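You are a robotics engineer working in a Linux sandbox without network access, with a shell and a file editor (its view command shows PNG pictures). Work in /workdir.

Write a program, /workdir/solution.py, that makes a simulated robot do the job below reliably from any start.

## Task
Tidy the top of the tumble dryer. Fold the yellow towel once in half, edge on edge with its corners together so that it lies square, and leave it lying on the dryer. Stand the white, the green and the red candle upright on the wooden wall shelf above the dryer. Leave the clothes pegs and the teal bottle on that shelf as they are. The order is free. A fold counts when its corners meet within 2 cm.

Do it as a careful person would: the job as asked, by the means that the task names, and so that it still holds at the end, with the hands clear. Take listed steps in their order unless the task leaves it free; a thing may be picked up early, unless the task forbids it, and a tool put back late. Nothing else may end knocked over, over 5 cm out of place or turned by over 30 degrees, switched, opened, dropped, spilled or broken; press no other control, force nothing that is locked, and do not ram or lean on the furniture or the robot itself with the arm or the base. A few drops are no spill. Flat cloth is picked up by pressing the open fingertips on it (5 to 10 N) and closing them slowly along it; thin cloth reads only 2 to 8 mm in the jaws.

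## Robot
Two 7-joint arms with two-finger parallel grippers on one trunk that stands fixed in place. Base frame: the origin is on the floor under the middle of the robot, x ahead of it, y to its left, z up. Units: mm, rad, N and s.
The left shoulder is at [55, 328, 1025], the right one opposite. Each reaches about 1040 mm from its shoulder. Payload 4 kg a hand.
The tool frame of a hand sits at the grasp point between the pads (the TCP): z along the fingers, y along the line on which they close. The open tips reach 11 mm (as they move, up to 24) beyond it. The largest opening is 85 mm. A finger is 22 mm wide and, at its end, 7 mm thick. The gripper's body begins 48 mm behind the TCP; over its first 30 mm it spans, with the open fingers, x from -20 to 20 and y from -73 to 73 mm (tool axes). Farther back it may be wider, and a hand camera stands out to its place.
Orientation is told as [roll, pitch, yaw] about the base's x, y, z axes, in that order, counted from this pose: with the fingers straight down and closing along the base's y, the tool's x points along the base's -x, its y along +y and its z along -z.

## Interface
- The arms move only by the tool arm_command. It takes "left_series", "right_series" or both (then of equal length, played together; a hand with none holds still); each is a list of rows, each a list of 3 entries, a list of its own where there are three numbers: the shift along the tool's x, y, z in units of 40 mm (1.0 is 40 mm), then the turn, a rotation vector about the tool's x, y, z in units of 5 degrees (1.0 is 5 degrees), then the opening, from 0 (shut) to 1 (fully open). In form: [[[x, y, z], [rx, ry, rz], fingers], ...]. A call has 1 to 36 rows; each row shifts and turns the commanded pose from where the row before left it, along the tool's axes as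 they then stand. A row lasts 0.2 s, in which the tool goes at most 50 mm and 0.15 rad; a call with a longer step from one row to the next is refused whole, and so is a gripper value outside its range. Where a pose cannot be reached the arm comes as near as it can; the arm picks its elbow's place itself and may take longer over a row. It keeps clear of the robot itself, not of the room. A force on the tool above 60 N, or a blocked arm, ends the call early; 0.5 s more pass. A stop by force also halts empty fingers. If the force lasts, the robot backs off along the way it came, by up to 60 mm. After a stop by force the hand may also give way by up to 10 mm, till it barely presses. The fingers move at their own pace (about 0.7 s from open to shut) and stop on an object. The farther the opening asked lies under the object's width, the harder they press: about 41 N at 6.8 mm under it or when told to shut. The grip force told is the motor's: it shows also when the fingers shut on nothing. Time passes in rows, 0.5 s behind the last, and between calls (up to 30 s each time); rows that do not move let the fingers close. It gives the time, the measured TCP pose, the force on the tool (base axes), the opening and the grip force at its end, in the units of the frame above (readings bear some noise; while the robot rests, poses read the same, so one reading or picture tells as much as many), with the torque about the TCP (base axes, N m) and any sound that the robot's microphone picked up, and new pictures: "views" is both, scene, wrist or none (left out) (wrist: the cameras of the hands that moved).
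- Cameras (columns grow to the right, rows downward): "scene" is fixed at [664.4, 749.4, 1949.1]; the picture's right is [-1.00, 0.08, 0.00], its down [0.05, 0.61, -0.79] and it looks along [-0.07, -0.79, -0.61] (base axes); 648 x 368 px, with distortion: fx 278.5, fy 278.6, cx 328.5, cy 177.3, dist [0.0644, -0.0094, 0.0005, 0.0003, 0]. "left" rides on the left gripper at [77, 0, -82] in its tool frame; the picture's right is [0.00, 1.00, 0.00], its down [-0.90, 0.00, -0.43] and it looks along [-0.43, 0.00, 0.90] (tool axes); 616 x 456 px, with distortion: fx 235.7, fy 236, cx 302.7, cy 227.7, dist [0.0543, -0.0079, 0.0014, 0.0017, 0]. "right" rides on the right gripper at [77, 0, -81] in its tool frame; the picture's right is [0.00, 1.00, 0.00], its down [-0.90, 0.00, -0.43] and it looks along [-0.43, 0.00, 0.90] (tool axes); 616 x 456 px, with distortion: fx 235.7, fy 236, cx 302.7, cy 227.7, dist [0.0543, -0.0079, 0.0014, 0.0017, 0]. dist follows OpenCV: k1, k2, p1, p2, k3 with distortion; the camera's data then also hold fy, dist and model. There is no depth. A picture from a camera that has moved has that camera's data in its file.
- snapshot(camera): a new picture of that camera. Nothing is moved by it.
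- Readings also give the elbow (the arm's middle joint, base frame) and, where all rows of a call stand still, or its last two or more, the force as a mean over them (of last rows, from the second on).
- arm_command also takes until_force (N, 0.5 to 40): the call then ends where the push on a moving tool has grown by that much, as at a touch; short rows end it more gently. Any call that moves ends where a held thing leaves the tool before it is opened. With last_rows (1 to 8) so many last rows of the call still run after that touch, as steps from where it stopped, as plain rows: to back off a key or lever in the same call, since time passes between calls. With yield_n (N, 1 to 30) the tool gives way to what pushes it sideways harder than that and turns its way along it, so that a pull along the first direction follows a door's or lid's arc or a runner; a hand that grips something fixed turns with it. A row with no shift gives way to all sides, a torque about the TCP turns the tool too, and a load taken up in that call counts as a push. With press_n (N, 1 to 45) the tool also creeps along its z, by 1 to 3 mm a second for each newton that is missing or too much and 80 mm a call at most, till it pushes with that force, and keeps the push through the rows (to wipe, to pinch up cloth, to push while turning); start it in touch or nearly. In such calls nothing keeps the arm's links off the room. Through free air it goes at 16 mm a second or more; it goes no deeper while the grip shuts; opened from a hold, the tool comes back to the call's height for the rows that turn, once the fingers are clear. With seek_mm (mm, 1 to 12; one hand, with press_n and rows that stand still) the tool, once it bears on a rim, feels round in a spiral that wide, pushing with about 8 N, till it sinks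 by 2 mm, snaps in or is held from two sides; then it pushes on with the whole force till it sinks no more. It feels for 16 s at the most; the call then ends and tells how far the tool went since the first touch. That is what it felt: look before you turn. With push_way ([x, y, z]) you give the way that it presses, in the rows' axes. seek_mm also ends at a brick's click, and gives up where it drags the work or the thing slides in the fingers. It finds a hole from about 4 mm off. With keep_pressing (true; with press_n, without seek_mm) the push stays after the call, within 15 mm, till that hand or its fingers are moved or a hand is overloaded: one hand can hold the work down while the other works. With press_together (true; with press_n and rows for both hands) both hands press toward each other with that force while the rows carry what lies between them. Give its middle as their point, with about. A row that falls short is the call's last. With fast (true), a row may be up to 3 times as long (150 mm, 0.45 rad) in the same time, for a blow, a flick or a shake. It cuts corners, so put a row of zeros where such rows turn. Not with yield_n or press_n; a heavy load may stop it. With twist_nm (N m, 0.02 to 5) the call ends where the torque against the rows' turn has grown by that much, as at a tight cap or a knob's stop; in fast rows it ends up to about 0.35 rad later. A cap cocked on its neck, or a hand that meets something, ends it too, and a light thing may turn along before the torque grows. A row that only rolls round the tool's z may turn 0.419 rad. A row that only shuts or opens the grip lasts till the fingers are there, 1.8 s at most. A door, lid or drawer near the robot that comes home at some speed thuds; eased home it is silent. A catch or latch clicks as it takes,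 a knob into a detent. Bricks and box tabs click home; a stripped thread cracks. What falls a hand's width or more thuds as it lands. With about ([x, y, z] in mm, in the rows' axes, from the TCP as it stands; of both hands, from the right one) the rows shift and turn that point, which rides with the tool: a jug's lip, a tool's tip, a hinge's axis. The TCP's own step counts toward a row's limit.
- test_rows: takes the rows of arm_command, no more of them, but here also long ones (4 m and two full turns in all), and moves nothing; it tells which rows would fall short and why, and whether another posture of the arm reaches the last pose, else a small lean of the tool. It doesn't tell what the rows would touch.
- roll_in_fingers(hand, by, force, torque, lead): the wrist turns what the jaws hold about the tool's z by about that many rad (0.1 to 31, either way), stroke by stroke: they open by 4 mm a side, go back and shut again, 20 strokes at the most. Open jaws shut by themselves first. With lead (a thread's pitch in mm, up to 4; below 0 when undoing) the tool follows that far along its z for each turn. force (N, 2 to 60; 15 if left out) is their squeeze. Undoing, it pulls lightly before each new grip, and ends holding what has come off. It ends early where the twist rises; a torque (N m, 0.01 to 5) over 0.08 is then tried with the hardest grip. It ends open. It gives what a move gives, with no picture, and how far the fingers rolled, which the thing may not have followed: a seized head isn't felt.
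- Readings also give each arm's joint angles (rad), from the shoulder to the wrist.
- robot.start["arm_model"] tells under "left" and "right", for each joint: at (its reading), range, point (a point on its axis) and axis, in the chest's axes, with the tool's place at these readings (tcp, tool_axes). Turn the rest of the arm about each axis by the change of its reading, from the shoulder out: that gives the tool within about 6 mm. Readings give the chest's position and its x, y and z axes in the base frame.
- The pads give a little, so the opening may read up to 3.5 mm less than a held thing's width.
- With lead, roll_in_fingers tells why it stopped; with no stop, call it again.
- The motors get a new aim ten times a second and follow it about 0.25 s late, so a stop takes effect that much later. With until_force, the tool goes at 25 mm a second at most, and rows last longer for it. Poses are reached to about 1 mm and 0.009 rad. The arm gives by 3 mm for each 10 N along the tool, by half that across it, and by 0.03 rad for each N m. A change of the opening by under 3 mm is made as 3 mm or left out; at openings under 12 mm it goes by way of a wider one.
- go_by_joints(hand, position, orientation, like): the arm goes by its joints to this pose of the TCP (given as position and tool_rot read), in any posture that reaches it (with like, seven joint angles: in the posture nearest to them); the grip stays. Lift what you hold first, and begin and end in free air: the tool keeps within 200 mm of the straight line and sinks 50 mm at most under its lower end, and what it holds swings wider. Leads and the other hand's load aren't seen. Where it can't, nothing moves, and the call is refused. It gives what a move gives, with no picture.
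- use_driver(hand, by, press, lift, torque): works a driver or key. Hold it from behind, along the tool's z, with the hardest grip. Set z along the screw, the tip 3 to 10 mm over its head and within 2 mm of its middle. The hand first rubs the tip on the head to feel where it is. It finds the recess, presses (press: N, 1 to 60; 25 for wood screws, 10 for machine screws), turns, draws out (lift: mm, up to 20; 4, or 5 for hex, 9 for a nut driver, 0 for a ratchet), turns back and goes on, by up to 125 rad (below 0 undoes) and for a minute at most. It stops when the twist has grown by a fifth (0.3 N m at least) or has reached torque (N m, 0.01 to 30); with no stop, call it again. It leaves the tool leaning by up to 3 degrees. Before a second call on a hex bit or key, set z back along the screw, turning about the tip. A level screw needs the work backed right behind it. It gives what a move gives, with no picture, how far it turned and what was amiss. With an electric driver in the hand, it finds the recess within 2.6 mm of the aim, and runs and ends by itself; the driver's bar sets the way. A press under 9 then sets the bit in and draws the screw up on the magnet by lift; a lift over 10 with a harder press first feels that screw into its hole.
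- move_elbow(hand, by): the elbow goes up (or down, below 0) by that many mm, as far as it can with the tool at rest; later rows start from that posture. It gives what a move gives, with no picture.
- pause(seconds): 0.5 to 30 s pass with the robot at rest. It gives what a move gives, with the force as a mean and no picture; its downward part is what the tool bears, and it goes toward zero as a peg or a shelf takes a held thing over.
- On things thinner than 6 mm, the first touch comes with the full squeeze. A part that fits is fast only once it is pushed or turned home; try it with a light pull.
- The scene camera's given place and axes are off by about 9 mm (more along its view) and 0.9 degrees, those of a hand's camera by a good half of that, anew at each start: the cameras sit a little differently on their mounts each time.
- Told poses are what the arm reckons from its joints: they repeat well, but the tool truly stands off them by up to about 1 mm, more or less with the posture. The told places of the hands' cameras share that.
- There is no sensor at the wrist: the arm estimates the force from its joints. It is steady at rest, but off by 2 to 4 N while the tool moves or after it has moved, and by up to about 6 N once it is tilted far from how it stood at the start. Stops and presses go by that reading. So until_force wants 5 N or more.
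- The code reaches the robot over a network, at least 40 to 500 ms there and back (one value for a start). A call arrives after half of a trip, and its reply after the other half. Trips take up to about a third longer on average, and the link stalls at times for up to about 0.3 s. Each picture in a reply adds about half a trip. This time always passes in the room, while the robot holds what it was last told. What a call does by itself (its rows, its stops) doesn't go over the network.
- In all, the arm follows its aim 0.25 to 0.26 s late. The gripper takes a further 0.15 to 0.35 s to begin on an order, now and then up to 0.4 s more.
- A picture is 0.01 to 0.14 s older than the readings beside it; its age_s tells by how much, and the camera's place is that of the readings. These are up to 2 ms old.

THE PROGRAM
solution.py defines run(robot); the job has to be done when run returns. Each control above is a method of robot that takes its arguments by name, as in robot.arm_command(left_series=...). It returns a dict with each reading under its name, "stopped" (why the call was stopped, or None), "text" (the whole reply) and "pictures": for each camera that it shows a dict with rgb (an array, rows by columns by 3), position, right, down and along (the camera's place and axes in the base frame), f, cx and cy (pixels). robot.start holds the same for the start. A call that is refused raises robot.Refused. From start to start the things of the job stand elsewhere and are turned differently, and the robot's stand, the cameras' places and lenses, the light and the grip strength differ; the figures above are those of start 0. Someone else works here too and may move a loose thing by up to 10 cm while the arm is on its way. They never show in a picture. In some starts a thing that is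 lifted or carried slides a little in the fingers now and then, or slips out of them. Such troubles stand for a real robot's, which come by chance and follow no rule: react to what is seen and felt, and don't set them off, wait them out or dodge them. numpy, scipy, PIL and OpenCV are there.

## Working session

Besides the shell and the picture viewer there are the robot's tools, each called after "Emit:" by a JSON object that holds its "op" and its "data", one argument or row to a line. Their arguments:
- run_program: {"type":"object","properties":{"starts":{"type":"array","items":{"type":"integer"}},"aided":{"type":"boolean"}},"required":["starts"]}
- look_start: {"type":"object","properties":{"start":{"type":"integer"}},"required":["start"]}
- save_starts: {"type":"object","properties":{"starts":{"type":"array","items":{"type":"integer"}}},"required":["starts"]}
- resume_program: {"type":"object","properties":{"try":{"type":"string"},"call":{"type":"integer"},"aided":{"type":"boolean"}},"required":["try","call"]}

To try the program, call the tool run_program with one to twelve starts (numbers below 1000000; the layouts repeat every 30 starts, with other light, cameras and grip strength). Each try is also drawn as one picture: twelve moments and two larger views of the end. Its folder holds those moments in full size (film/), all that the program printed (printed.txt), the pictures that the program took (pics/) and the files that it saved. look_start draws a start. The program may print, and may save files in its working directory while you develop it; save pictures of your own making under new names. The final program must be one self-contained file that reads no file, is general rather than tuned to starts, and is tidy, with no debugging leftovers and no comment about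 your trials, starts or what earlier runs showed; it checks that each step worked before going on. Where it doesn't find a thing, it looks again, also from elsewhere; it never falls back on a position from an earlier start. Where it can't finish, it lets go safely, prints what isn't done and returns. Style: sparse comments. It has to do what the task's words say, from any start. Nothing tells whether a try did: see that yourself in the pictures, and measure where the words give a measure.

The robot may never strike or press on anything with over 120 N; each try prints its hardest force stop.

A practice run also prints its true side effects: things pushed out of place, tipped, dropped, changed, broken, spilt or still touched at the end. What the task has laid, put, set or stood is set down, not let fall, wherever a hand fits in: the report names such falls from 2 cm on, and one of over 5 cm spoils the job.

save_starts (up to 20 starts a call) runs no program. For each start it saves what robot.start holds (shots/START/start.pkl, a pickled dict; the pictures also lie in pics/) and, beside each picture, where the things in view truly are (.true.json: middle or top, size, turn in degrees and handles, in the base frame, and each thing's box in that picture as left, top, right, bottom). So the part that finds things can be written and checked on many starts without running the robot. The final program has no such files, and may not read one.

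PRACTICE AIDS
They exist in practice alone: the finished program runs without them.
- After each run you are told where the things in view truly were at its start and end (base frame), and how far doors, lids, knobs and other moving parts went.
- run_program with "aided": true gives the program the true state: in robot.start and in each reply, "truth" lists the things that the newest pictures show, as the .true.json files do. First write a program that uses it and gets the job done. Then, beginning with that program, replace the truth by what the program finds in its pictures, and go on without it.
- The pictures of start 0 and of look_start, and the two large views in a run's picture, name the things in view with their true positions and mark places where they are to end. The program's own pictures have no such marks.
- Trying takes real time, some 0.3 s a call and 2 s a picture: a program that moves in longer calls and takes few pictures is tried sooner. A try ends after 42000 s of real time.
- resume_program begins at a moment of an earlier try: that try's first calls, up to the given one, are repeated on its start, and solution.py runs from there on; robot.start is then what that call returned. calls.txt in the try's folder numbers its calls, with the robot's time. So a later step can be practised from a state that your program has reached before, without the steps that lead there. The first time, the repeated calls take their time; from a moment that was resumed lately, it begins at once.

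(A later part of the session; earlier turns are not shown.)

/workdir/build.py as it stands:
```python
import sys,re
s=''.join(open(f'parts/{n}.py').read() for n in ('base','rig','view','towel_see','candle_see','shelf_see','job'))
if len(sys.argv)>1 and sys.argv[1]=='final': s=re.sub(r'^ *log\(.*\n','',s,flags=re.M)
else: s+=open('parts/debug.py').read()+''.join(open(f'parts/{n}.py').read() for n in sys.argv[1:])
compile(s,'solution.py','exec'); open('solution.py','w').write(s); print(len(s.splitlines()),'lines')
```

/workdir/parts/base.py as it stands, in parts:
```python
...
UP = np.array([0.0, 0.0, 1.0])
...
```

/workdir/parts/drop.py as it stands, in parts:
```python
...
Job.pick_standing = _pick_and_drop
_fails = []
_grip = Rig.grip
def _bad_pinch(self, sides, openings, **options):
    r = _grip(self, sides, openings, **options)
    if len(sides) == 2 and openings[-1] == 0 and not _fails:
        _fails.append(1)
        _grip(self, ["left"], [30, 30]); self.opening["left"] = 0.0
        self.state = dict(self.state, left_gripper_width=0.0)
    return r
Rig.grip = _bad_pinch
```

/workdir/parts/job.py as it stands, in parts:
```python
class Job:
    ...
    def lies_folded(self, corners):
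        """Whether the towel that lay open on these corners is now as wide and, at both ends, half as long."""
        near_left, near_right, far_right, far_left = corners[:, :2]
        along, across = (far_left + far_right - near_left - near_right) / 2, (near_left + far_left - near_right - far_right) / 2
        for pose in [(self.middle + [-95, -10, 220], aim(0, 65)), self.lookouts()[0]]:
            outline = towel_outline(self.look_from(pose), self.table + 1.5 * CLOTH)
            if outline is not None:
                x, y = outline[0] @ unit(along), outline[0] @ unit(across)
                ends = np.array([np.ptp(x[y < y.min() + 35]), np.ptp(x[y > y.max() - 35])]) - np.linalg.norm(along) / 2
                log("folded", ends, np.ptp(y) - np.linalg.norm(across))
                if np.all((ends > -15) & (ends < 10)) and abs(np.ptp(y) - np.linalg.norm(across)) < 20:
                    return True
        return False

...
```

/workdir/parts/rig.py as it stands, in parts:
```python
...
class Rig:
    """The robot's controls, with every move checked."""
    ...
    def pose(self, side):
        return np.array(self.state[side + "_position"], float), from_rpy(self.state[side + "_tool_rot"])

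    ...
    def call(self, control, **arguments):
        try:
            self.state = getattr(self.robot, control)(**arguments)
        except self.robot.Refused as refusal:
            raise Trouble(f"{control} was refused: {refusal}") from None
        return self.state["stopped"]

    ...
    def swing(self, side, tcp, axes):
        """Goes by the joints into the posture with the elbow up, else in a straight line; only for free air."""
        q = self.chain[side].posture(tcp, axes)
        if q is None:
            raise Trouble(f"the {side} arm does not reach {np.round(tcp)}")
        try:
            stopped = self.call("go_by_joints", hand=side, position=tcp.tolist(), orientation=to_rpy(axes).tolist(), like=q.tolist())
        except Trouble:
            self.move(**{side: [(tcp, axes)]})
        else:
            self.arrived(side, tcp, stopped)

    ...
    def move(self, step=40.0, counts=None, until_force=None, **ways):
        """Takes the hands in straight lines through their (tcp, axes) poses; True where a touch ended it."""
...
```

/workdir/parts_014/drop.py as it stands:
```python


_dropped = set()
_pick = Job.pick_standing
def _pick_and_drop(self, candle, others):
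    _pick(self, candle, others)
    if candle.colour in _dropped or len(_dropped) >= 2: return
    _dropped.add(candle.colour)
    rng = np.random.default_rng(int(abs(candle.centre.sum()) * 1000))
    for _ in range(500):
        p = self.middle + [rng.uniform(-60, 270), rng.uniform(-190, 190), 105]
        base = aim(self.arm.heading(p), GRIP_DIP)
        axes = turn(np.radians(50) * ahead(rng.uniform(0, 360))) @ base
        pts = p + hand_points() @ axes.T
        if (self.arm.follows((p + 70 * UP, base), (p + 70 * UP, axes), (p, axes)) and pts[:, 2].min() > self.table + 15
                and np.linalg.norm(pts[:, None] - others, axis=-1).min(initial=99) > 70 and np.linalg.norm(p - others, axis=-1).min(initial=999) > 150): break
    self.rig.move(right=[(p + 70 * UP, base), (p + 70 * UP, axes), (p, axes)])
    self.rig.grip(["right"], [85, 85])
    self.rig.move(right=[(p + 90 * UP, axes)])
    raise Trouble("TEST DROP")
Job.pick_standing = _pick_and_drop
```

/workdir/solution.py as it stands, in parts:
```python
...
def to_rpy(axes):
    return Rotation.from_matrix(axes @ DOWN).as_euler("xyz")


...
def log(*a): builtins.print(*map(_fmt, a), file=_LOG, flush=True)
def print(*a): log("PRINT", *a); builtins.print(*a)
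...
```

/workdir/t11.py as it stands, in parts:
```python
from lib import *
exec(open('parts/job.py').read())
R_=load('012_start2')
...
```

```bash
cd /workdir && cat parts/view.py parts/towel_see.py parts/candle_see.py parts/shelf_see.py parts/debug.py
```

```text
def grow(mask, size):
    return cv2.dilate(mask.astype(np.uint8), cv2.getStructuringElement(cv2.MORPH_ELLIPSE, (size, size))) > 0


def shrink(mask, size):
    return ~grow(~mask, size)


def level(x, y, z):
    """Points of a level grid, x down the rows and y along the columns."""
    return np.stack(np.broadcast_arrays(x[:, None], y[None, :], float(z)), -1)


class View:
    """One picture of a hand camera, with the pose and the opening of that hand."""

    def __init__(self, picture, tcp, axes, opening, mount):
        self.told_origin = np.array(picture["position"], float)
        self.told_axes = np.column_stack([picture[k] for k in ("right", "down", "along")])
        self.focal = np.array([picture["f"], picture.get("fy", picture["f"])])
        self.centre = np.array([picture["cx"], picture["cy"]])
        self.dist = np.array(picture.get("dist", np.zeros(5)), float)
        self.correct(mount)
        log = np.log(cv2.GaussianBlur(np.asarray(picture["rgb"], np.float32), (0, 0), 0.7) + 4)
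        self.light = log.mean(2)
        self.bright = np.percentile(self.light, 80)
        self.red, self.yellow = log[..., 0] - log[..., 1], log[..., 1] - log[..., 2]
        pale = (np.abs(self.red - 0.12) < 0.25) & (np.abs(self.yellow - 0.12) < 0.26) & (self.light > self.bright - 0.4)
        if pale.mean() > 0.02:
            self.red, self.yellow = self.red - np.median(self.red[pale]), self.yellow - np.median(self.yellow[pale])
        self.tones = np.dstack([self.light, self.red, self.yellow])
        self.clear = self.past_hand(tcp, axes, opening / 2)

    def past_hand(self, tcp, axes, half):
        """1 where the picture shows the room and not the hand."""
        tip = 26 - 0.006 * half ** 2
        blocks = [[(-25, 14, -45, 45, -75), (-25, 14, -35, 35, -50)]]
        for s in (1, -1):
            blocks.append([(-13, 13, s * (half - 1), s * (half + 9), tip), (-13, 13, s * (half - 1), s * (half + 15), tip - 45)])
            blocks.append([(-16, 16, s * (half - 1), s * (half + 20), tip - 40), (-20, 20, s * 22, s * (half + 42), -55)])
        clear = np.pad(np.ones(np.subtract(self.light.shape, 6), np.float32), 3)
        for block in blocks:
            corners = [(x, y, z) for *sides, z in block for x in sides[:2] for y in sides[2:]]
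            pixels = self.project(tcp + np.array(corners) @ axes.T)
            cv2.fillConvexPoly(clear, cv2.convexHull(pixels[pixels[:, 0] > -1e3].astype(np.int32)), 0)
        return clear

    def correct(self, mount):
        """Applies the mount's error: a shift and a turn in the camera's own axes."""
        self.origin = self.told_origin + self.told_axes @ mount[:3]
        self.axes = self.told_axes @ turn(mount[3:])

    def project(self, points):
        """Pixels of base-frame points; far outside the picture where they are out of sight."""
        c = (np.asarray(points, float) - self.origin) @ self.axes
        depth = np.maximum(c[..., 2], 1e-3)
        x, y = c[..., 0] / depth, c[..., 1] / depth
        k1, k2, p1, p2, k3 = self.dist
        r = np.minimum(x * x + y * y, 4.0)
        gain = 1 + r * (k1 + r * (k2 + r * k3))
        bent = np.stack([x * gain + 2 * p1 * x * y + p2 * (r + 2 * x * x),
                         y * gain + 2 * p2 * x * y + p1 * (r + 2 * y * y)], -1)
        return np.where((r < 4.0)[..., None], bent * self.focal + self.centre, -1e4)

    def on_level(self, pixels, z):
        k = np.array([[self.focal[0], 0, self.centre[0]], [0, self.focal[1], self.centre[1]], [0, 0, 1]])
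        flat = cv2.undistortPointsIter(np.asarray(pixels, float).reshape(-1, 1, 2), k, self.dist, None, None,
                                       (cv2.TERM_CRITERIA_COUNT, 20, 0))[:, 0]
        rays = np.column_stack([flat, np.ones(len(flat))]) @ self.axes.T
        return self.origin + rays * ((z - self.origin[2]) / rays[:, 2:])


def sample(image, pixels):
    """Values of an image at pixels of any shape; zero outside it."""
    flat = pixels.reshape(-1, 2).astype(np.float32)
    padded = np.zeros(((len(flat) // 1024 + 1) * 1024, 2), np.float32)
    padded[:len(flat)] = flat
    got = cv2.remap(np.asarray(image, np.float32), padded.reshape(-1, 1024, 2), None, cv2.INTER_LINEAR)
    return got.reshape((-1,) + image.shape[2:])[:len(flat)].reshape(pixels.shape[:-1] + image.shape[2:])


def towel_outline(view, z):
    """Outline of the towel as points on the level z, and which of them are truly its edge; or None."""
    x, y = np.arange(250.0, 1000.0), np.arange(-750.0, 450.0)
    pixels = view.project(level(x, y, z))
    light, red, yellow = np.moveaxis(sample(view.tones, pixels), -1, 0)
    hue = (red > -0.12) & (red < 0.26) & (light > view.bright - 1.1)
    count, labels, stats, _ = cv2.connectedComponentsWithStats(
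        grow(shrink(hue & (yellow > 0.2), 9), 9).astype(np.uint8))
    areas = stats[1:, cv2.CC_STAT_AREA]
    if count < 2 or areas.max() < 8000:
        return None
    core = labels == 1 + areas.argmax()
    around = grow(core, 31) & ~grow(core, 13) & (yellow < 0.15) & (light > view.bright - 0.6)
    if around.sum() < 200:
        return None
    cloth = grow(core, 13) & hue & (yellow > (np.median(yellow[core]) + np.median(yellow[around])) / 2)
    contours, _ = cv2.findContours(cloth.astype(np.uint8), cv2.RETR_EXTERNAL, cv2.CHAIN_APPROX_NONE)
    cols, rows = max(contours, key=cv2.contourArea)[:, 0].T
    hidden = grow(grow(shrink(light < view.bright - 0.75, 7), 7) | (np.abs(red) > 0.4), 9)
    return np.column_stack([x[rows], y[cols]]), ~hidden[rows, cols]


def fit_line(points):
    """Unit normal and offset of the line through 2-D points."""
    middle = points.mean(0)
    normal = np.linalg.svd(points - middle, full_matrices=False)[2][1]
    return normal, normal @ middle


def towel_corners(view, z):
    """Corners near-left, near-right, far-right and far-left on the level z; NaN where one is not seen."""
    corners = np.full((4, 3), np.nan)
    found = towel_outline(view, z)
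    if found is None:
        return corners
    points, real = found
    for k, way in enumerate([(-1, 1), (-1, -1), (1, -1), (1, 1)]):
        at = np.argmax(points @ way)
        legs = [(at + sign * np.arange(8, 40)) % len(points) for sign in (1, -1)]
        if not real[at] or min(real[leg].mean() for leg in legs) < 0.7:
            continue
        (a, p), (b, q) = [fit_line(points[leg[real[leg]]]) for leg in legs]
        if abs(a @ b) < 0.45:
            corner = np.linalg.solve([a, b], [p, q])
            if np.linalg.norm(corner - points[at]) < 10:
                corners[k] = [*corner, z]
    return corners


def calibrate(views, z):
    """Fits a camera's mount to the towel's corners in several views: mount, corners and misfit in pixels."""
    for view in views:
        view.correct(np.zeros(6))
    guesses = np.array([towel_corners(view, z) for view in views])
    seen = ~np.isnan(guesses[..., 0])
    if seen.sum() < 10 or seen.sum(0).min() < 1:
        return None
    pixels = [view.project(guess[mask]) for view, guess, mask in zip(views, guesses, seen)]

    def misses(values):
        corners = np.column_stack([values[7:].reshape(4, 2), np.full(4, values[6])])
        errors = []
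        for view, target, mask in zip(views, pixels, seen):
            view.correct(values[:6])
            errors.append((view.project(corners[mask]) - target).ravel() / 0.6)
        return np.r_[values[:3] / 4, values[3:6] / 0.007, (values[6] - z) / 2, np.concatenate(errors)]

    first = np.r_[np.zeros(6), z, np.nanmedian(guesses[..., :2], 0).ravel()]
    fit = least_squares(misses, first, x_scale=np.r_[np.ones(3), np.full(3, 0.003), np.ones(9)], loss="soft_l1", f_scale=2)
    misfit = 0.6 * np.sqrt(np.mean(misses(fit.x)[7:] ** 2))
    return fit.x[:6], np.column_stack([fit.x[7:].reshape(4, 2), np.full(4, fit.x[6])]), misfit


class Candle:
    """A candle seen on the dryer; axis is UP where it stands."""

    def __init__(self, colour, centre, axis):
        self.colour, self.centre, self.axis = colour, centre, axis
        self.stands = axis[2] > 0.5
        self.core = centre + np.outer([-30, 0, 30], axis)


def wax(view, colour, centres):
    """Where a picture has the colour of a candle at these centres; the hand's shadow tints white wax."""
    if colour == "red":
        return (view.red > 0.3) & (view.red > 3 * view.yellow + 0.2)
    if colour == "green":
        return (view.red < -0.25) & (view.yellow > 0.0)
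    tint, shade = (0.38, 1.2) if np.linalg.norm(centres - view.origin, axis=-1).max() < 170 else (0.2, 0.8)
    return (np.abs(view.red) < 0.2) & (view.yellow > -0.2) & (view.yellow < tint) & (view.light > view.bright - shade)


def candle_outline(view, centres, axis):
    """Pixels and normals along the visible edges of candles at these centres, and pixels inside them."""
    to_camera = view.origin - centres
    height = to_camera @ axis
    front = to_camera - height[:, None] * axis
    distance = np.linalg.norm(front, axis=1, keepdims=True) + 1e-6
    front = front / distance
    side = np.cross(axis, front)
    graze = np.arccos(np.minimum(CANDLE_RADIUS / distance, 0.99))
    sign = np.where(height > 0, 1.0, -1.0)[:, None]
    t = np.linspace(-1, 1, 8)[None]

    def wall(angle, along, radius=CANDLE_RADIUS - 0.5):
        ring = np.cos(angle)[..., None] * front[:, None] + np.sin(angle)[..., None] * side[:, None]
        return centres[:, None] + radius * ring + (along * CANDLE_HEIGHT / 2)[..., None] * axis

    behind = np.pi + 0.9 * t * (np.pi - graze)
    rims = [(0.9 * t * graze, -sign), (0.9 * t * graze, sign),
            (np.where(np.abs(height[:, None]) > CANDLE_HEIGHT / 2, behind, 0.8 * t * graze), sign)]
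    curves = [wall(graze, 0.9 * t), wall(-graze, 0.9 * t)] + [wall(a, 0.99 * end, CANDLE_RADIUS - 1.5) for a, end in rims]
    pixels = view.project(np.stack(curves, 1))
    normals = np.gradient(pixels, axis=2)[..., ::-1] * [1, -1]
    normals /= np.linalg.norm(normals, axis=-1, keepdims=True) + 1e-6
    normals *= np.maximum(1, 300 / np.linalg.norm(to_camera, axis=1))[:, None, None, None]
    pixels, normals = pixels.reshape(len(centres), -1, 2), normals.reshape(len(centres), -1, 2)
    middle = view.project(centres)[:, None]
    return pixels, normals, middle + 0.8 * (pixels - middle)


def candle_score(views, colour, centres, axis):
    """How well a candle at each centre explains the pictures, from 0 to 1."""
    edges = fill = seen = 0
    for view in views:
        pixels, normals, inside = candle_outline(view, centres, axis)
        clear = sample(view.clear, pixels)
        across = np.linalg.norm(sample(view.tones, pixels + normals) - sample(view.tones, pixels - normals), axis=-1)
        along = normals[..., ::-1] * [1, -1]
        noise = np.linalg.norm(sample(view.tones, pixels + along) - sample(view.tones, pixels - along), axis=-1)
        step = np.maximum(across - noise, 0)
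        edges = edges + (clear * step / (step + (0.03 if colour == "white" else 0.12))).sum(1)
        fill = fill + (clear * sample(wax(view, colour, centres) | (view.clear < 0.5), inside)).sum(1)
        seen = seen + clear.sum(1)
    seen = np.maximum(seen, 16 * len(views))
    return edges / seen * (fill / seen) ** 2


def spread(middle, reach, step):
    """Points of a level grid around middle."""
    steps = np.arange(-reach, reach + 1e-6, step)
    return level(middle[0] + steps, middle[1] + steps, middle[2]).reshape(-1, 3)


def find_candle(views, colour, middle, reach, axis=UP, step=4.0):
    """The best place for that candle within reach of middle, on its level, and the score there."""
    centres = spread(middle, reach, step)
    likely = sum(np.where(sample(view.clear, view.project(centres)) > 0.5,
                          sample(wax(view, colour, centres), view.project(centres)) - 0.5, 0) for view in views) >= 0
    if not likely.any():
        return np.array(middle, float), 0.0
    centres = centres[likely]
    scores = np.concatenate([candle_score(views, colour, part, axis)
                             for part in np.array_split(centres, 1 + len(centres) // 3000)])
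    centres = np.concatenate([spread(c, step / 2, step / 6) for c in centres[np.argsort(-scores)[:12]]])
    scores = candle_score(views, colour, centres, axis)
    return centres[scores.argmax()], float(scores.max())


def find_held(view, colour, tcp):
    """How far the candle's foot is under the TCP, and the score."""
    hangs = np.arange(GRIP_HEIGHT - 6, CANDLE_HEIGHT + 8)
    centres = np.array([spread(tcp + (CANDLE_HEIGHT / 2 - hang) * UP, 3, 1.5) for hang in hangs])
    scores = candle_score([view], colour, centres.reshape(-1, 3), UP).reshape(len(hangs), -1).max(1)
    return hangs[scores.argmax()], float(scores.max())


def find_lying(views, colour, middle, reach, headings=np.arange(0, 180, 12), step=6.0):
    """Centre, axis and score of that candle on its side."""
    centre, score, heading = max(((*find_candle(views, colour, middle, reach, ahead(h), step), h) for h in headings),
                                 key=lambda fit: fit[1])
    if step > 3:
        return find_lying(views, colour, centre, 6, heading + np.arange(-10, 11, 2), 3.0)
    return centre, ahead(heading), score


def wick_sign(views, centre, axis):
    """Above 0 where the wick is at the end that axis points to, below 0 at the other; 0 where no end is seen."""
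    verdict = 0.0
    for view in views:
        side = np.sign((view.origin - centre) @ axis)
        face = centre + side * CANDLE_HEIGHT / 2 * axis
        stem = face + side * np.linspace(2, 8, 5)[:, None] * axis
        if side * unit(view.origin - face) @ axis < 0.12 or sample(view.clear, view.project(stem)).min() < 0.5:
            continue
        thin = cv2.morphologyEx(view.light, cv2.MORPH_BLACKHAT, np.ones((7, 7), np.uint8))
        shifts = level(np.arange(-5.0, 6), np.arange(-5.0, 6), 0).reshape(-1, 1, 3)[..., :2]
        darkness = sample(thin, view.project(stem) + shifts).mean(1).max()
        log("wick", side, darkness)
        verdict += side * np.clip(darkness - 0.25, -0.15, 0.3)
    return verdict


def wood(view):
    return (view.red > 0.25) & (view.red < 0.95) & (view.yellow > 0.05)


def shelf_height(views):
    """The level at which the wood's grain agrees between the views, and how well."""
    grains = []
    for view in views:
        usable = shrink(wood(view) & (view.clear > 0.5), 3)
        fine = np.clip(view.light - cv2.GaussianBlur(view.light, (0, 0), 5), -0.08, 0.08)
        grains.append(np.dstack([fine * usable, usable]))
    x, y = np.arange(600.0, 1000.0, 4), np.arange(-900.0, 300.0, 2)

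    def agreement(z):
        maps = [sample(grain, view.project(level(x, y, z))) for view, grain in zip(views, grains)]
        pairs = [(a[..., 0] * b[..., 1], b[..., 0] * a[..., 1]) for a, b in zip(maps, maps[1:])]
        return sum((a * b).sum() for a, b in pairs) / (1 + sum((a * a + b * b).sum() / 2 for a, b in pairs))

    top = min(view.origin[2] for view in views) - 80
    z = max(np.arange(top - 320, top, 4.0), key=agreement)
    z = max(z + np.arange(-3, 3.1), key=agreement)
    return z, agreement(z)


def footprint(tcp, heading, opening):
    """Level points that the hand sweeps as it comes along heading to tcp (arrays of poses allowed)."""
    along = np.r_[20.0:-200:-10, -200:-370:-20]
    half = opening / 2 + np.interp(-along, [-20, 10, 30, 48, 130, 150], [8, 12, 24, 32, 32, 15])
    along, across = np.tile(along, 5), np.concatenate([half * part for part in (-1, -0.5, 0, 0.5, 1)])
    angle = np.radians(heading)[..., None]
    cos, sin = np.cos(angle), np.sin(angle)
    return tcp[..., None, :2] + np.stack([along * cos - across * sin, along * sin + across * cos], -1)


def hand_points():
    """Points on the outside of the hand and its camera in the tool frame, with the fingers at RELEASE."""
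    stations = [-310, -200, -130, -78, -48, -30, -10, 16, 20]
    points = list(product((55, 100), (-30, 0, 30), (-105, -82, -60)))
    for z in [*range(-310, 16, 12), 16, 20]:
        thick = np.interp(z, stations, [50, 56, 56, 25, 20, 16, 12, 11, 11])
        wide = np.interp(z, stations, [50, 56, 56, 73, 68, 59, 47, 43, 35])
        points += product((-thick, 0, thick), np.linspace(-wide, wide, 7 if z < -48 else 2), [z])
    return np.array(points, float)


class Shelf:
    """Map of the shelf's top: how far each cell is from the edge or a thing, and from a tall thing."""

    CELL = 2.0

    def __init__(self, views, z):
        self.z = z
        self.x, self.y = np.arange(300.0, 1050.0, self.CELL), np.arange(-1000.0, 400.0, self.CELL)
        flat = np.zeros((len(self.x), len(self.y)), bool)
        taken, votes = flat.copy(), np.zeros(flat.shape)
        for view in views:
            top, under = (view.project(level(self.x, self.y, h)) for h in (z, z - BOARD))
            seen = sample(wood(view) & (view.clear > 0.5), top) > 0.5
            votes += seen & (sample(wood(view), under) > 0.5)
            flat |= seen
            hollow = cv2.morphologyEx(sample(view.light, top), cv2.MORPH_BLACKHAT, np.ones((1, 15), np.uint8))
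            taken |= (hollow > 0.3) & shrink(sample(view.clear, top) > 0.5, 5)
        board = shrink(grow(votes > len(views) / 2, 5), 5)
        spans = np.array([(rows[0], rows[-1]) for rows in map(np.flatnonzero, board.T)
                          if 50 < len(rows) < 200 and rows[-1] - rows[0] < len(rows) + 3])
        if len(spans) < 50:
            raise Trouble("the shelf's board was not made out")
        rows = np.median(spans, 0).astype(int)
        self.front, self.back = self.x[rows]
        depth = np.zeros_like(board)
        depth[rows[0]:rows[-1] + 1] = True
        self.room = self.distance(~(depth & flat) | grow(shrink(taken, 2), 3))
        tall = grow(shrink(depth & ~flat, 11), 13)
        tall[rows[-1] + 3:] = True
        self.headroom = self.distance(tall)

    def distance(self, mask):
        return self.CELL * cv2.distanceTransform((~mask).astype(np.uint8), cv2.DIST_L2, 5)

    def lookup(self, table, points):
        return sample(table, (points[..., 1::-1] - [self.y[0], self.x[0]]) / self.CELL)

    def choose_place(self, chain, standing, count):
        """Place and heading for the next candle, leaving room for count of them where that can be done."""
        places = level(self.front + np.array([34, 42, 50, 58, 70, 85, 100, 120, 140]), self.y[::3], self.z).reshape(-1, 3)
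        places = np.repeat(places[self.lookup(self.room, places) > CANDLE_RADIUS + 2], 5, axis=0)
        skews = np.tile([0, -10, 10, -20, 20], len(places) // 5)
        headings = chain.heading(places) + skews
        along = np.array([aim(heading, GRIP_DIP)[:, 2] for heading in headings]).reshape(-1, 3)
        prints = footprint(places, headings, RELEASE)
        spare = np.min([self.lookup(self.room, places) - CANDLE_RADIUS, self.lookup(self.headroom, prints).min(-1),
                        2 * (FARTHEST - chain.stretch(places + (GRIP_HEIGHT + 14) * UP, along))], axis=0)

        def beside(candle):
            return np.minimum(np.linalg.norm(prints - candle[:2], axis=-1).min(-1) - CANDLE_RADIUS,
                              np.linalg.norm(places[:, :2] - candle[:2], axis=-1) - 2 * CANDLE_RADIUS)

        for candle in standing:
            spare = np.minimum(spare, beside(candle))
        x, y, bent = places[:, 0], places[:, 1], 2 * np.abs(skews)
        for wanted in range(count, 0, -1):
            for margin in (20, 16, 13, 10, 7, 4):
                for cost in (bent + x - y, bent + x + y, bent / 4 - y, bent / 4 + y, bent / 4 - x - y, bent / 4 - x + y):
                    left, chosen = spare, []
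                    while len(chosen) < wanted and left.max(initial=0) >= margin:
                        chosen.append(np.argmin(np.where(left >= margin, cost, np.inf)))
                        left = np.minimum(left, beside(places[chosen[-1]]))
                    if len(chosen) == wanted:
                        return places[chosen[0]], headings[chosen[0]]
        raise Trouble("no free place on the shelf is within reach")


import builtins, pickle, time, sys, traceback
np.set_printoptions(precision=1, suppress=True, linewidth=220)
_LOG = open("log.txt", "w")
_DATA = []
def _fmt(a): return round(float(a), 2) if isinstance(a, (float, np.floating)) else a
def log(*a): builtins.print(*map(_fmt, a), file=_LOG, flush=True)
def print(*a): log("PRINT", *a); builtins.print(*a)
def _truth(r):
    out = []
    for t in r.get("truth") or []:
        if t["name"] == "pillar candle": out.append((*[int(v) for v in t["centre"]], t["tilt"]))
        if t["name"] == "face towel": out.append([[int(v) for v in c] for c in t["own_corners"]] + [t["top_z"]])
    return out
class _Proxy:
    def __init__(s, r): s.r = r; s.start = r.start; s.Refused = r.Refused; s.last = r.start; s.n = 0
    def __getattr__(s, name):
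        def f(**kw):
            s.n += 1
            who = ">".join(fr.name for fr in traceback.extract_stack()[:-1] if fr.name in vars(Job))
            try: r = getattr(s.r, name)(**kw)
            except s.Refused as e: log("#", s.n, who, name, "REFUSED", e); raise
            if name == "snapshot":
                k = kw["camera"]
                _DATA.append(dict(n=s.n, tag=who, cam=k, pic=r["pictures"][k], truth=r.get("truth"), w=s.last[k + "_gripper_width"],
                                  pose=(np.array(s.last[k + "_position"]), from_rpy(s.last[k + "_tool_rot"]))))
                log("#", s.n, who, "PIC", len(_DATA) - 1, _truth(r))
            else:
                s.last = r
                ks = [k for k in SIDES if k + "_series" in kw or kw.get("hand") == k] or SIDES
                log("#", s.n, who, name[:5], r["time_s"], *[(r[k + "_position"], r[k + "_gripper_width"], r[k + "_contact_force"], np.round(r[k + "_joint angles"], 1).tolist()) for k in ks], r["stopped"] or "", _truth(r) if "fold" in who or r["stopped"] else "")
            return r
        return f
_run = run
def run(robot):
    t0 = time.time()
    try: _run(_Proxy(robot))
    except Exception: log(traceback.format_exc()); builtins.print(traceback.format_exc()[-400:])
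    finally: pickle.dump(dict(start={k: v for k, v in robot.start.items()}, data=_DATA), open("data.pkl", "wb")); log("real", time.time() - t0)
```

```bash
cd /workdir && python - <<'E'
s=open('parts/drop.py').read()
i=s.index('_fails = []')
s=s[:i]+'''_fails = []
_grip = Rig.grip
def _bad_pinch(self, sides, openings, **options):
    if len(sides) == 2 and options.get("press_n") == 7:
        r = _grip(self, ["right"], openings, **options)
        tcp, axes = self.pose("left")
        if openings[-1] == 0:
            self.move(left=[(tcp + 8 * UP, axes)])
            r = _grip(self, ["left"], [0, 0])
            self.move(left=[(tcp, axes)])
        return r
    return _grip(self, sides, openings, **options)
Rig.grip = _bad_pinch
'''
open('parts/drop.py','w').write(s)
s=open('parts/job.py').read()
s=s.replace("(ends > -15) & (ends < 10)","(ends > -15) & (ends < 14)")
open('parts/job.py','w').write(s)
E
python build.py drop; cat summ.py; cat rep.py
```

```text
1112 lines
import json,pickle,numpy as np,sys
for s in range(int(sys.argv[1]),int(sys.argv[2])):
    th={}
    out=[]
    for c in ['scene','left','right']:
        for t in json.load(open(f'shots/{s}/pics/000_{c}.true.json'))['things']:
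            k=(t['name'],tuple(t.get('centre',t.get('top'))))
            th[k]=t
    print('==',s, json.load(open(f'shots/{s}/pics/000_scene.json'))['position'])
    for k,t in th.items():
        if 'button' in k[0] or 'tank' in k[0]: continue
        if 'towel' in k[0]:
            c=np.array(t['own_corners']); print('  towel',t['centre'],c[:,:2].tolist(),np.round([np.linalg.norm(c[i]-c[i-1]) for i in range(4)]))
        else: print('  ',k[0],k[1],t.get('size'),t.get('yaw'),t.get('tilt'))
import sys,glob,re,numpy as np,ast
for d in sorted(glob.glob(f'runs/{sys.argv[1]}_start*'),key=lambda d:int(d.split('start')[1])):
    L=open(d+'/log.txt').read().splitlines()
    g=lambda k:[l.split() for l in L if l.startswith(k+' ')]
    lo=lambda k:min([float(l[-1]) for l in g(k)] or [9])
    tw=[m for l in L for m in re.findall(r'\[\[\d+, -?\d+, \d+\], \[.*?\], \[.*?\], \[.*?\], [\d.]+\]',l)]
    o=''
    if tw:
        t=ast.literal_eval(tw[-1]); c=np.array(t[:4]); o=f"L{(c[3]-c[0]).tolist()} R{(c[2]-c[1]).tolist()} d={max(np.linalg.norm(c[3]-c[0]),np.linalg.norm(c[2]-c[1])):.0f}"
    print(d[5:],'sv',lo('survey'),'hov',lo('hover'),'in',lo('in'),'held',lo('held'),[l[2] for l in g('held')],'st',lo('stands'),[' '.join(l[1:3]) for l in g('pinch')],o,[l[6:70] for l in L if l.startswith('PRINT')],L[-1])
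```

Emit:
{"op": "run_program", "data": {
  "starts": [47,34,20,9,22,3],
  "aided": true
}}

```text
start 47: the program ran to its end; ended at 425 s after 168 calls; force stops 0; side effects: none; picture: runs/016_start47/film.png
truly, at the start (base frame, mm): face towel middle [600.0, -171.0, 853.0], its own corners [[426.0, 9.0, 853.0], [424.0, -335.0, 853.0], [765.0, -343.0, 853.0], [767.0, 0.0, 853.0]], 100% lying open; tumble dryer top top [635.0, -170.0, 850.0], turned -90.0 degrees; pillar candle middle [741.0, 49.0, 894.0], turned 79.0 degrees; laundry shelf top [850.0, -390.0, 1450.0], turned -90.0 degrees; pillar candle middle [762.0, -440.0, 894.0], turned -99.0 degrees; pillar candle middle [842.0, -172.0, 894.0], turned 162.0 degrees; tumble dryer power button middle [344.0, -320.0, 760.0], slid to -0.0 (shut 0.0, open 2.0); tumble dryer start button middle [344.0, -425.0, 760.0], slid to -0.0 (shut 0.0, open 2.0); tumble dryer program dial middle [336.0, -165.0, 776.0], turned to -0.0 degrees (shut 0.0, open 315.0)
truly, at the end (base frame, mm): face towel middle [579.0, -172.0, 857.0], its own corners [[660.0, 4.0, 853.0], [650.0, -339.0, 853.0], [657.0, -343.0, 859.0], [658.0, 0.0, 859.0]], 54% lying open; tumble dryer top top [635.0, -170.0, 850.0], turned -90.0 degrees; pillar candle middle [793.0, -389.0, 1494.0], turned 91.0 degrees; pillar candle middle [810.0, -605.0, 1494.0], turned 7.0 degrees; pillar candle middle [856.0, -345.0, 1494.0], turned 150.0 degrees; tumble dryer program dial middle [336.0, -165.0, 776.0], turned to -0.0 degrees (shut 0.0, open 315.0); tumble dryer water tank middle [418.0, 18.0, 768.0], slid to 0.0 (shut 0.0, open 200.0)
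truly, parts that move: tumble dryer power button slides from 0 (shut) to 2 (open) mm: -0 at the start, -0 to -0 on the way, -0 at the end; tumble dryer start button slides from 0 (shut) to 2 (open) mm: -0 at the start, -0 to -0 on the way, -0 at the end; tumble dryer program dial turns from 0 (shut) to 315 (open) degrees: -0 at the start, -0 to -0 on the way, -0 at the end; tumble dryer water tank slides from 0 (shut) to 200 (open) mm: 0 at the start, 0 to 0 on the way, 0 at the end
The white candle: TEST DROP
The green candle: TEST DROP
Done.

start 34: the program ran to its end; ended at 489 s after 184 calls; force stops 0; side effects: none; picture: runs/016_start34/film.png
truly, at the start (base frame, mm): face towel middle [550.0, -71.0, 853.0], its own corners [[376.0, 109.0, 853.0], [374.0, -235.0, 853.0], [715.0, -243.0, 853.0], [717.0, 100.0, 853.0]], 100% lying open; tumble dryer top top [585.0, -70.0, 850.0], turned -90.0 degrees; pillar candle middle [799.0, 194.0, 894.0], turned -104.0 degrees; laundry shelf top [800.0, -290.0, 1450.0], turned -90.0 degrees; pillar candle middle [768.0, -297.0, 894.0], turned 139.0 degrees; pillar candle middle [774.0, -70.0, 894.0], turned -43.0 degrees; tumble dryer start button middle [294.0, -325.0, 760.0], slid to -0.0 (shut 0.0, open 2.0); tumble dryer power button middle [294.0, -220.0, 760.0], slid to -0.0 (shut 0.0, open 2.0); tumble dryer water tank middle [368.0, 118.0, 768.0], slid to 0.0 (shut 0.0, open 200.0)
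truly, at the end (base frame, mm): face towel middle [528.0, -71.0, 856.0], its own corners [[608.0, 107.0, 853.0], [599.0, -235.0, 853.0], [598.0, -245.0, 859.0], [612.0, 97.0, 858.0]], 53% lying open; tumble dryer top top [585.0, -70.0, 850.0], turned -90.0 degrees; pillar candle middle [753.0, -460.0, 1494.0], turned -146.0 degrees; laundry shelf top [800.0, -290.0, 1450.0], turned -90.0 degrees; pillar candle middle [762.0, -590.0, 1494.0], turned -101.0 degrees; pillar candle middle [755.0, -250.0, 1494.0], turned -92.0 degrees; tumble dryer program dial middle [286.0, -65.0, 776.0], turned to -0.0 degrees (shut 0.0, open 315.0); tumble dryer water tank middle [368.0, 118.0, 768.0], slid to 0.0 (shut 0.0, open 200.0)
truly, parts that move: tumble dryer start button slides from 0 (shut) to 2 (open) mm: -0 at the start, -0 to -0 on the way, -0 at the end; tumble dryer power button slides from 0 (shut) to 2 (open) mm: -0 at the start, -0 to -0 on the way, -0 at the end; tumble dryer water tank slides from 0 (shut) to 200 (open) mm: 0 at the start, 0 to 0 on the way, 0 at the end; tumble dryer program dial turns from 0 (shut) to 315 (open) degrees: -0 at the start, -0 to -0 on the way, -0 at the end
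The green candle: TEST DROP
The red candle: TEST DROP
The white candle: stopped in row 6 (right hand): the held thing left the tool; the commanded pose is now the measured one
Done.

start 20: the program ran to its end; ended at 427 s after 168 calls; force stops 0; side effects: none; picture: runs/016_start20/film.png
truly, at the start (base frame, mm): face towel middle [550.0, -121.0, 853.0], its own corners [[376.0, 59.0, 853.0], [374.0, -285.0, 853.0], [715.0, -293.0, 853.0], [717.0, 50.0, 853.0]], 100% lying open; tumble dryer top top [585.0, -120.0, 850.0], turned -90.0 degrees; pillar candle middle [842.0, 46.0, 894.0], turned -63.0 degrees; laundry shelf top [800.0, -340.0, 1450.0], turned -90.0 degrees; pillar candle middle [783.0, -331.0, 894.0], turned 175.0 degrees; pillar candle middle [816.0, -80.0, 894.0], turned -10.0 degrees; tumble dryer power button middle [294.0, -270.0, 760.0], slid to -0.0 (shut 0.0, open 2.0); tumble dryer program dial middle [286.0, -115.0, 776.0], turned to -0.0 degrees (shut 0.0, open 315.0); tumble dryer water tank middle [368.0, 68.0, 768.0], slid to 0.0 (shut 0.0, open 200.0)
truly, at the end (base frame, mm): face towel middle [532.0, -121.0, 856.0], its own corners [[611.0, 56.0, 853.0], [603.0, -287.0, 853.0], [609.0, -292.0, 859.0], [608.0, 50.0, 859.0]], 53% lying open; tumble dryer top top [585.0, -120.0, 850.0], turned -90.0 degrees; pillar candle middle [755.0, -298.0, 1494.0], turned -56.0 degrees; pillar candle middle [756.0, -519.0, 1494.0], turned -91.0 degrees; pillar candle middle [758.0, -405.0, 1494.0], turned -14.0 degrees; tumble dryer program dial middle [286.0, -115.0, 776.0], turned to -0.0 degrees (shut 0.0, open 315.0); tumble dryer water tank middle [368.0, 68.0, 768.0], slid to 0.0 (shut 0.0, open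 200.0)
truly, parts that move: tumble dryer power button slides from 0 (shut) to 2 (open) mm: -0 at the start, -0 to -0 on the way, -0 at the end; tumble dryer program dial turns from 0 (shut) to 315 (open) degrees: -0 at the start, -0 to -0 on the way, -0 at the end; tumble dryer water tank slides from 0 (shut) to 200 (open) mm: 0 at the start, 0 to 0 on the way, 0 at the end
The green candle: TEST DROP
The red candle: TEST DROP
Done.

start 9: the program ran to its end; ended at 465 s after 196 calls; force stops 0; side effects: none; picture: runs/016_start9/film.png
truly, at the start (base frame, mm): face towel middle [550.0, -121.0, 853.0], its own corners [[376.0, 59.0, 853.0], [374.0, -285.0, 853.0], [715.0, -293.0, 853.0], [717.0, 50.0, 853.0]], 100% lying open; tumble dryer top top [585.0, -120.0, 850.0], turned -90.0 degrees; pillar candle middle [729.0, 121.0, 894.0], turned -173.0 degrees; laundry shelf top [800.0, -340.0, 1450.0], turned -90.0 degrees; pillar candle middle [772.0, -392.0, 894.0], turned -178.0 degrees; pillar candle middle [772.0, -215.0, 894.0], turned -72.0 degrees; tumble dryer start button middle [294.0, -375.0, 760.0], slid to -0.0 (shut 0.0, open 2.0); tumble dryer power button middle [294.0, -270.0, 760.0], slid to -0.0 (shut 0.0, open 2.0); tumble dryer program dial middle [286.0, -115.0, 776.0], turned to -0.0 degrees (shut 0.0, open 315.0); tumble dryer water tank middle [368.0, 68.0, 768.0], slid to 0.0 (shut 0.0, open 200.0)
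truly, at the end (base frame, mm): face towel middle [531.0, -121.0, 856.0], its own corners [[613.0, 55.0, 853.0], [604.0, -288.0, 853.0], [608.0, -291.0, 859.0], [606.0, 51.0, 859.0]], 53% lying open; tumble dryer top top [585.0, -120.0, 850.0], turned -90.0 degrees; pillar candle middle [756.0, -526.0, 1494.0], turned -148.0 degrees; laundry shelf top [800.0, -340.0, 1450.0], turned -90.0 degrees; pillar candle middle [754.0, -300.0, 1494.0], turned -121.0 degrees; pillar candle middle [755.0, -408.0, 1494.0], turned -87.0 degrees; tumble dryer program dial middle [286.0, -115.0, 776.0], turned to -0.0 degrees (shut 0.0, open 315.0); tumble dryer water tank middle [368.0, 68.0, 768.0], slid to 0.0 (shut 0.0, open 200.0)
truly, parts that move: tumble dryer start button slides from 0 (shut) to 2 (open) mm: -0 at the start, -0 to -0 on the way, -0 at the end; tumble dryer power button slides from 0 (shut) to 2 (open) mm: -0 at the start, -0 to -0 on the way, -0 at the end; tumble dryer program dial turns from 0 (shut) to 315 (open) degrees: -0 at the start, -0 to -0 on the way, -0 at the end; tumble dryer water tank slides from 0 (shut) to 200 (open) mm: 0 at the start, 0 to 0 on the way, 0 at the end
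The white candle: TEST DROP
The green candle: TEST DROP
Done.

start 22: the program ran to its end; ended at 527 s after 200 calls; force stops 0; side effects: none; picture: runs/016_start22/film.png
truly, at the start (base frame, mm): face towel middle [550.0, -171.0, 853.0], its own corners [[376.0, 9.0, 853.0], [374.0, -335.0, 853.0], [715.0, -343.0, 853.0], [717.0, 0.0, 853.0]], 100% lying open; tumble dryer top top [585.0, -170.0, 850.0], turned -90.0 degrees; pillar candle middle [782.0, 27.0, 894.0], turned -75.0 degrees; laundry shelf top [800.0, -390.0, 1450.0], turned -90.0 degrees; pillar candle middle [781.0, -170.0, 894.0], turned -2.0 degrees; pillar candle middle [825.0, -293.0, 894.0], turned -161.0 degrees; tumble dryer power button middle [294.0, -320.0, 760.0], slid to -0.0 (shut 0.0, open 2.0); tumble dryer program dial middle [286.0, -165.0, 776.0], turned to -0.0 degrees (shut 0.0, open 315.0)
truly, at the end (base frame, mm): face towel middle [531.0, -171.0, 856.0], its own corners [[608.0, 7.0, 853.0], [601.0, -336.0, 853.0], [607.0, -344.0, 859.0], [612.0, -1.0, 857.0]], 53% lying open; tumble dryer top top [585.0, -170.0, 850.0], turned -90.0 degrees; pillar candle middle [757.0, -720.0, 1494.0], turned 124.0 degrees; pillar candle middle [757.0, -346.0, 1494.0], turned -137.0 degrees; pillar candle middle [756.0, -586.0, 1494.0], turned 171.0 degrees; tumble dryer program dial middle [286.0, -165.0, 776.0], turned to -0.0 degrees (shut 0.0, open 315.0); tumble dryer water tank middle [368.0, 18.0, 768.0], slid to 0.0 (shut 0.0, open 200.0)
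truly, parts that move: tumble dryer power button slides from 0 (shut) to 2 (open) mm: -0 at the start, -0 to -0 on the way, -0 at the end; tumble dryer program dial turns from 0 (shut) to 315 (open) degrees: -0 at the start, -0 to -0 on the way, -0 at the end; tumble dryer water tank slides from 0 (shut) to 200 (open) mm: 0 at the start, 0 to 0 on the way, 0 at the end
The white candle: TEST DROP
The green candle: TEST DROP
The red candle: stopped in row 6 (right hand): the held thing left the tool; the commanded pose is now the measured one
The red candle: stopped in row 5 (right hand): the held thing left the tool; the commanded pose is now the measured one
Done.

start 3: the program ran to its end; ended at 439 s after 177 calls; force stops 0; side effects: none; picture: runs/016_start3/film.png
truly, at the start (base frame, mm): face towel middle [600.0, -171.0, 853.0], its own corners [[426.0, 9.0, 853.0], [424.0, -335.0, 853.0], [765.0, -343.0, 853.0], [767.0, 0.0, 853.0]], 100% lying open; tumble dryer top top [635.0, -170.0, 850.0], turned -90.0 degrees; pillar candle middle [851.0, -99.0, 894.0], turned -142.0 degrees; laundry shelf top [850.0, -390.0, 1450.0], turned -90.0 degrees; pillar candle middle [814.0, -429.0, 894.0], turned 88.0 degrees; pillar candle middle [841.0, -293.0, 894.0], turned 110.0 degrees; tumble dryer power button middle [344.0, -320.0, 760.0], slid to -0.0 (shut 0.0, open 2.0); tumble dryer start button middle [344.0, -425.0, 760.0], slid to -0.0 (shut 0.0, open 2.0); tumble dryer program dial middle [336.0, -165.0, 776.0], turned to -0.0 degrees (shut 0.0, open 315.0)
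truly, at the end (base frame, mm): face towel middle [578.0, -172.0, 856.0], its own corners [[660.0, 4.0, 853.0], [647.0, -339.0, 853.0], [653.0, -344.0, 859.0], [655.0, -1.0, 859.0]], 53% lying open; tumble dryer top top [635.0, -170.0, 850.0], turned -90.0 degrees; pillar candle middle [807.0, -460.0, 1494.0], turned -168.0 degrees; laundry shelf top [850.0, -390.0, 1450.0], turned -90.0 degrees; pillar candle middle [806.0, -346.0, 1494.0], turned -178.0 degrees; pillar candle middle [810.0, -588.0, 1494.0], turned -139.0 degrees; tumble dryer program dial middle [336.0, -165.0, 776.0], turned to -0.0 degrees (shut 0.0, open 315.0); tumble dryer water tank middle [418.0, 18.0, 768.0], slid to 0.0 (shut 0.0, open 200.0)
truly, parts that move: tumble dryer power button slides from 0 (shut) to 2 (open) mm: -0 at the start, -0 to -0 on the way, -0 at the end; tumble dryer start button slides from 0 (shut) to 2 (open) mm: -0 at the start, -0 to -0 on the way, -0 at the end; tumble dryer program dial turns from 0 (shut) to 315 (open) degrees: -0 at the start, -0 to -0 on the way, -0 at the end; tumble dryer water tank slides from 0 (shut) to 200 (open) mm: 0 at the start, 0 to 0 on the way, 0 at the end
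The green candle: TEST DROP
The red candle: TEST DROP
Done.
```

```bash
cd /workdir && python rep.py 016 | cut -c1-420; grep -h '^folded' runs/016_start*/log.txt; cp -r parts parts_016; python build.py final; grep -n -i -E 'log\(|debug|truth|pickle|open\(|start [0-9]|trial' solution.py; python -m pyflakes solution.py 2>/dev/null; awk 'length>130' solution.py | wc -l
```

```text
016_start3 sv 0.61 hov 9 in 9 held 0.6 ['57.0', '60.0', '57.0'] st 0.71 ['[0.0, 7.7]', '[4.5, 7.7]', '[4.5, 4.5]'] L[-5, -5, 6] R[6, -5, 6] d=10 ['The green candle: TEST DROP', 'The red candle: TEST DROP', 'Done.'] real 806.99
016_start9 sv 0.47 hov 9 in 9 held 0.62 ['55.0', '55.0', '55.0'] st 0.73 ['[0.0, 7.2]', '[4.8, 7.2]', '[4.8, 6.4]'] L[-7, -4, 6] R[4, -3, 6] d=10 ['The white candle: TEST DROP', 'The green candle: TEST DROP', 'Done.'] real 836.33
016_start20 sv 0.69 hov 9 in 9 held 0.54 ['59.0', '59.0', '59.0'] st 0.66 ['[0.0, 7.1]', '[6.8, 7.1]', '[6.5, 6.5]'] L[-3, -6, 6] R[6, -5, 6] d=10 ['The green candle: TEST DROP', 'The red candle: TEST DROP', 'Done.'] real 782.23
016_start22 sv 0.7 hov 9 in 9 held 0.62 ['66.0', '57.0', '59.0'] st 0.71 ['[0.0, 7.6]', '[8.0, 7.6]', '[6.7, 6.7]'] L[4, -8, 4] R[6, -8, 6] d=12 ['The white candle: TEST DROP', 'The green candle: TEST DROP', 'The red candle: stopped in row 6 (right hand): the held thing le', 'The red candle: stopped in row 5 (right hand): the held thing le', 'Done.'] real 921.11
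016_start34 sv 0.63 hov 9 in 9 held 0.46 ['71.0', '63.0', '64.0'] st 0.71 ['[0.0, 5.7]', '[4.9, 5.7]', '[4.9, 4.9]'] L[4, -10, 5] R[-1, -10, 6] d=12 ['The green candle: TEST DROP', 'The red candle: TEST DROP', 'The white candle: stopped in row 6 (right hand): the held thing ', 'Done.'] real 855.35
016_start47 sv 0.6 hov 9 in 9 held 0.47 ['57.0', '56.0', '62.0'] st 0.71 ['[0.0, 7.1]', '[4.7, 7.1]', '[4.7, 6.8]'] L[-2, -4, 6] R[7, -4, 6] d=10 ['The white candle: TEST DROP', 'The green candle: TEST DROP', 'Done.'] real 816.51
folded [ 4.9 -2.2] 7.9
folded [5.1 2. ] 8.93
folded [ 4.6 -1.9] 6.92
folded [3. 2.] 8.53
folded [ 4.8 -0.6] 9.08
folded [ 4.  -3.7] 10.66
1023 lines
239:        log = np.log(cv2.GaussianBlur(np.asarray(picture["rgb"], np.float32), (0, 0), 0.7) + 4)
1
```

View /workdir/runs/016_start22/film.png

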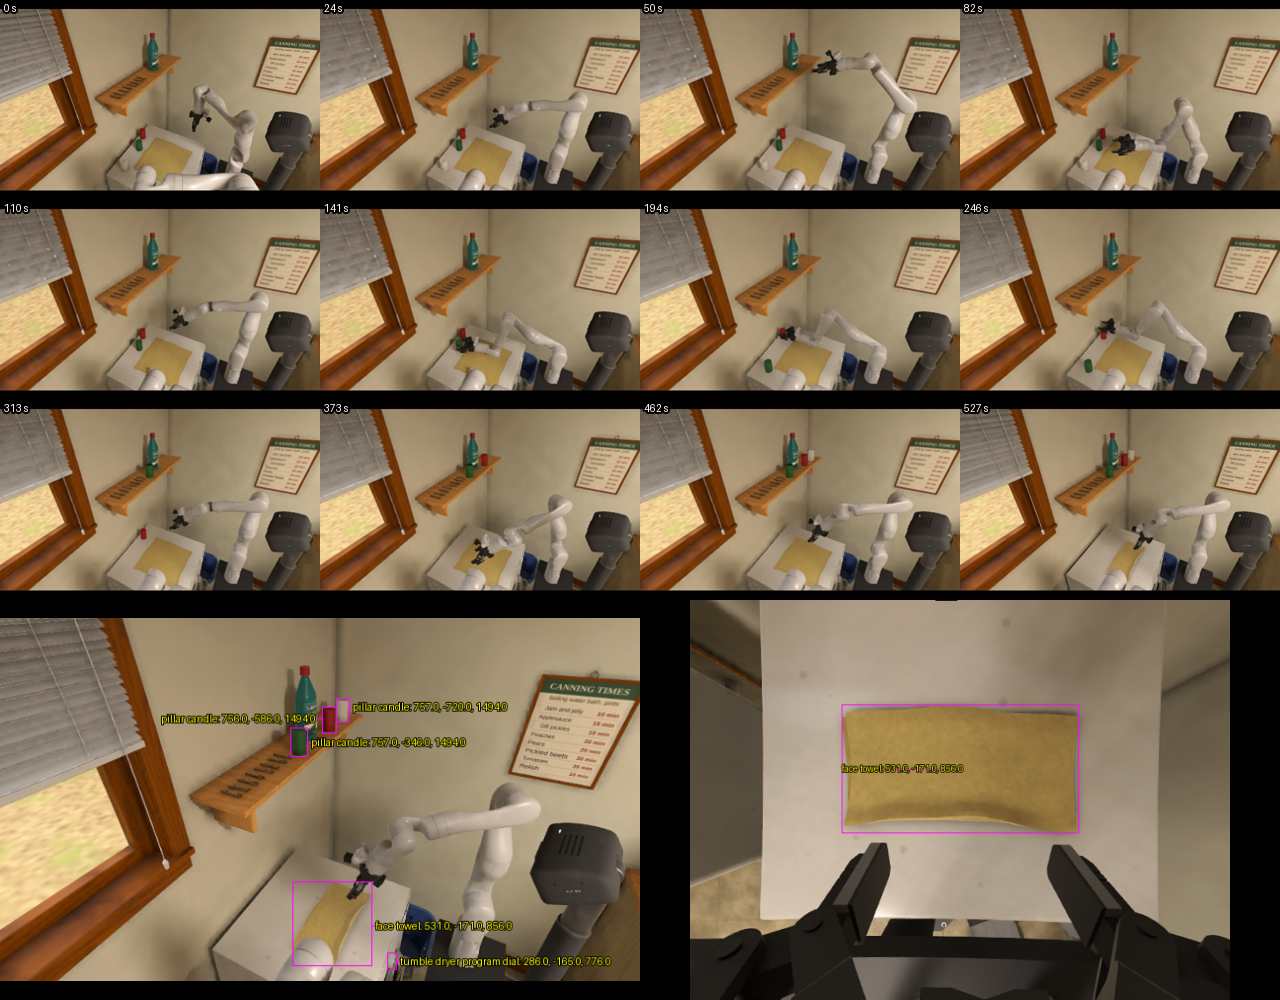

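```bash
cd /workdir && python - <<'E'
s=open('parts/view.py').read()
s=s.replace('''        log = np.log(cv2.GaussianBlur(np.asarray(picture["rgb"], np.float32), (0, 0), 0.7) + 4)
        self.light = log.mean(2)''','''        rgb = np.log(cv2.GaussianBlur(np.asarray(picture["rgb"], np.float32), (0, 0), 0.7) + 4)
        self.light = rgb.mean(2)''')
s=s.replace("self.red, self.yellow = log[..., 0] - log[..., 1], log[..., 1] - log[..., 2]","self.red, self.yellow = rgb[..., 0] - rgb[..., 1], rgb[..., 1] - rgb[..., 2]")
open('parts/view.py','w').write(s)
s=open('parts/rig.py').read()
old='''            stopped = self.call("go_by_joints", hand=side, position=tcp.tolist(), orientation=to_rpy(axes).tolist(), like=q.tolist())
'''
new='''            stopped = self.call("go_by_joints", hand=side, position=tcp.tolist(),
                                orientation=to_rpy(axes).tolist(), like=q.tolist())
'''
assert old in s
open('parts/rig.py','w').write(s.replace(old,new))
E
python build.py final && grep -n -w log solution.py; awk 'length>130' solution.py; python -c "import solution; print('imports ok')"; md5sum solution.py
```

```text
1024 lines
240:        rgb = np.log(cv2.GaussianBlur(np.asarray(picture["rgb"], np.float32), (0, 0), 0.7) + 4)
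imports ok
1e26f348d82852ac776e8cbaa4487b15  solution.py
```

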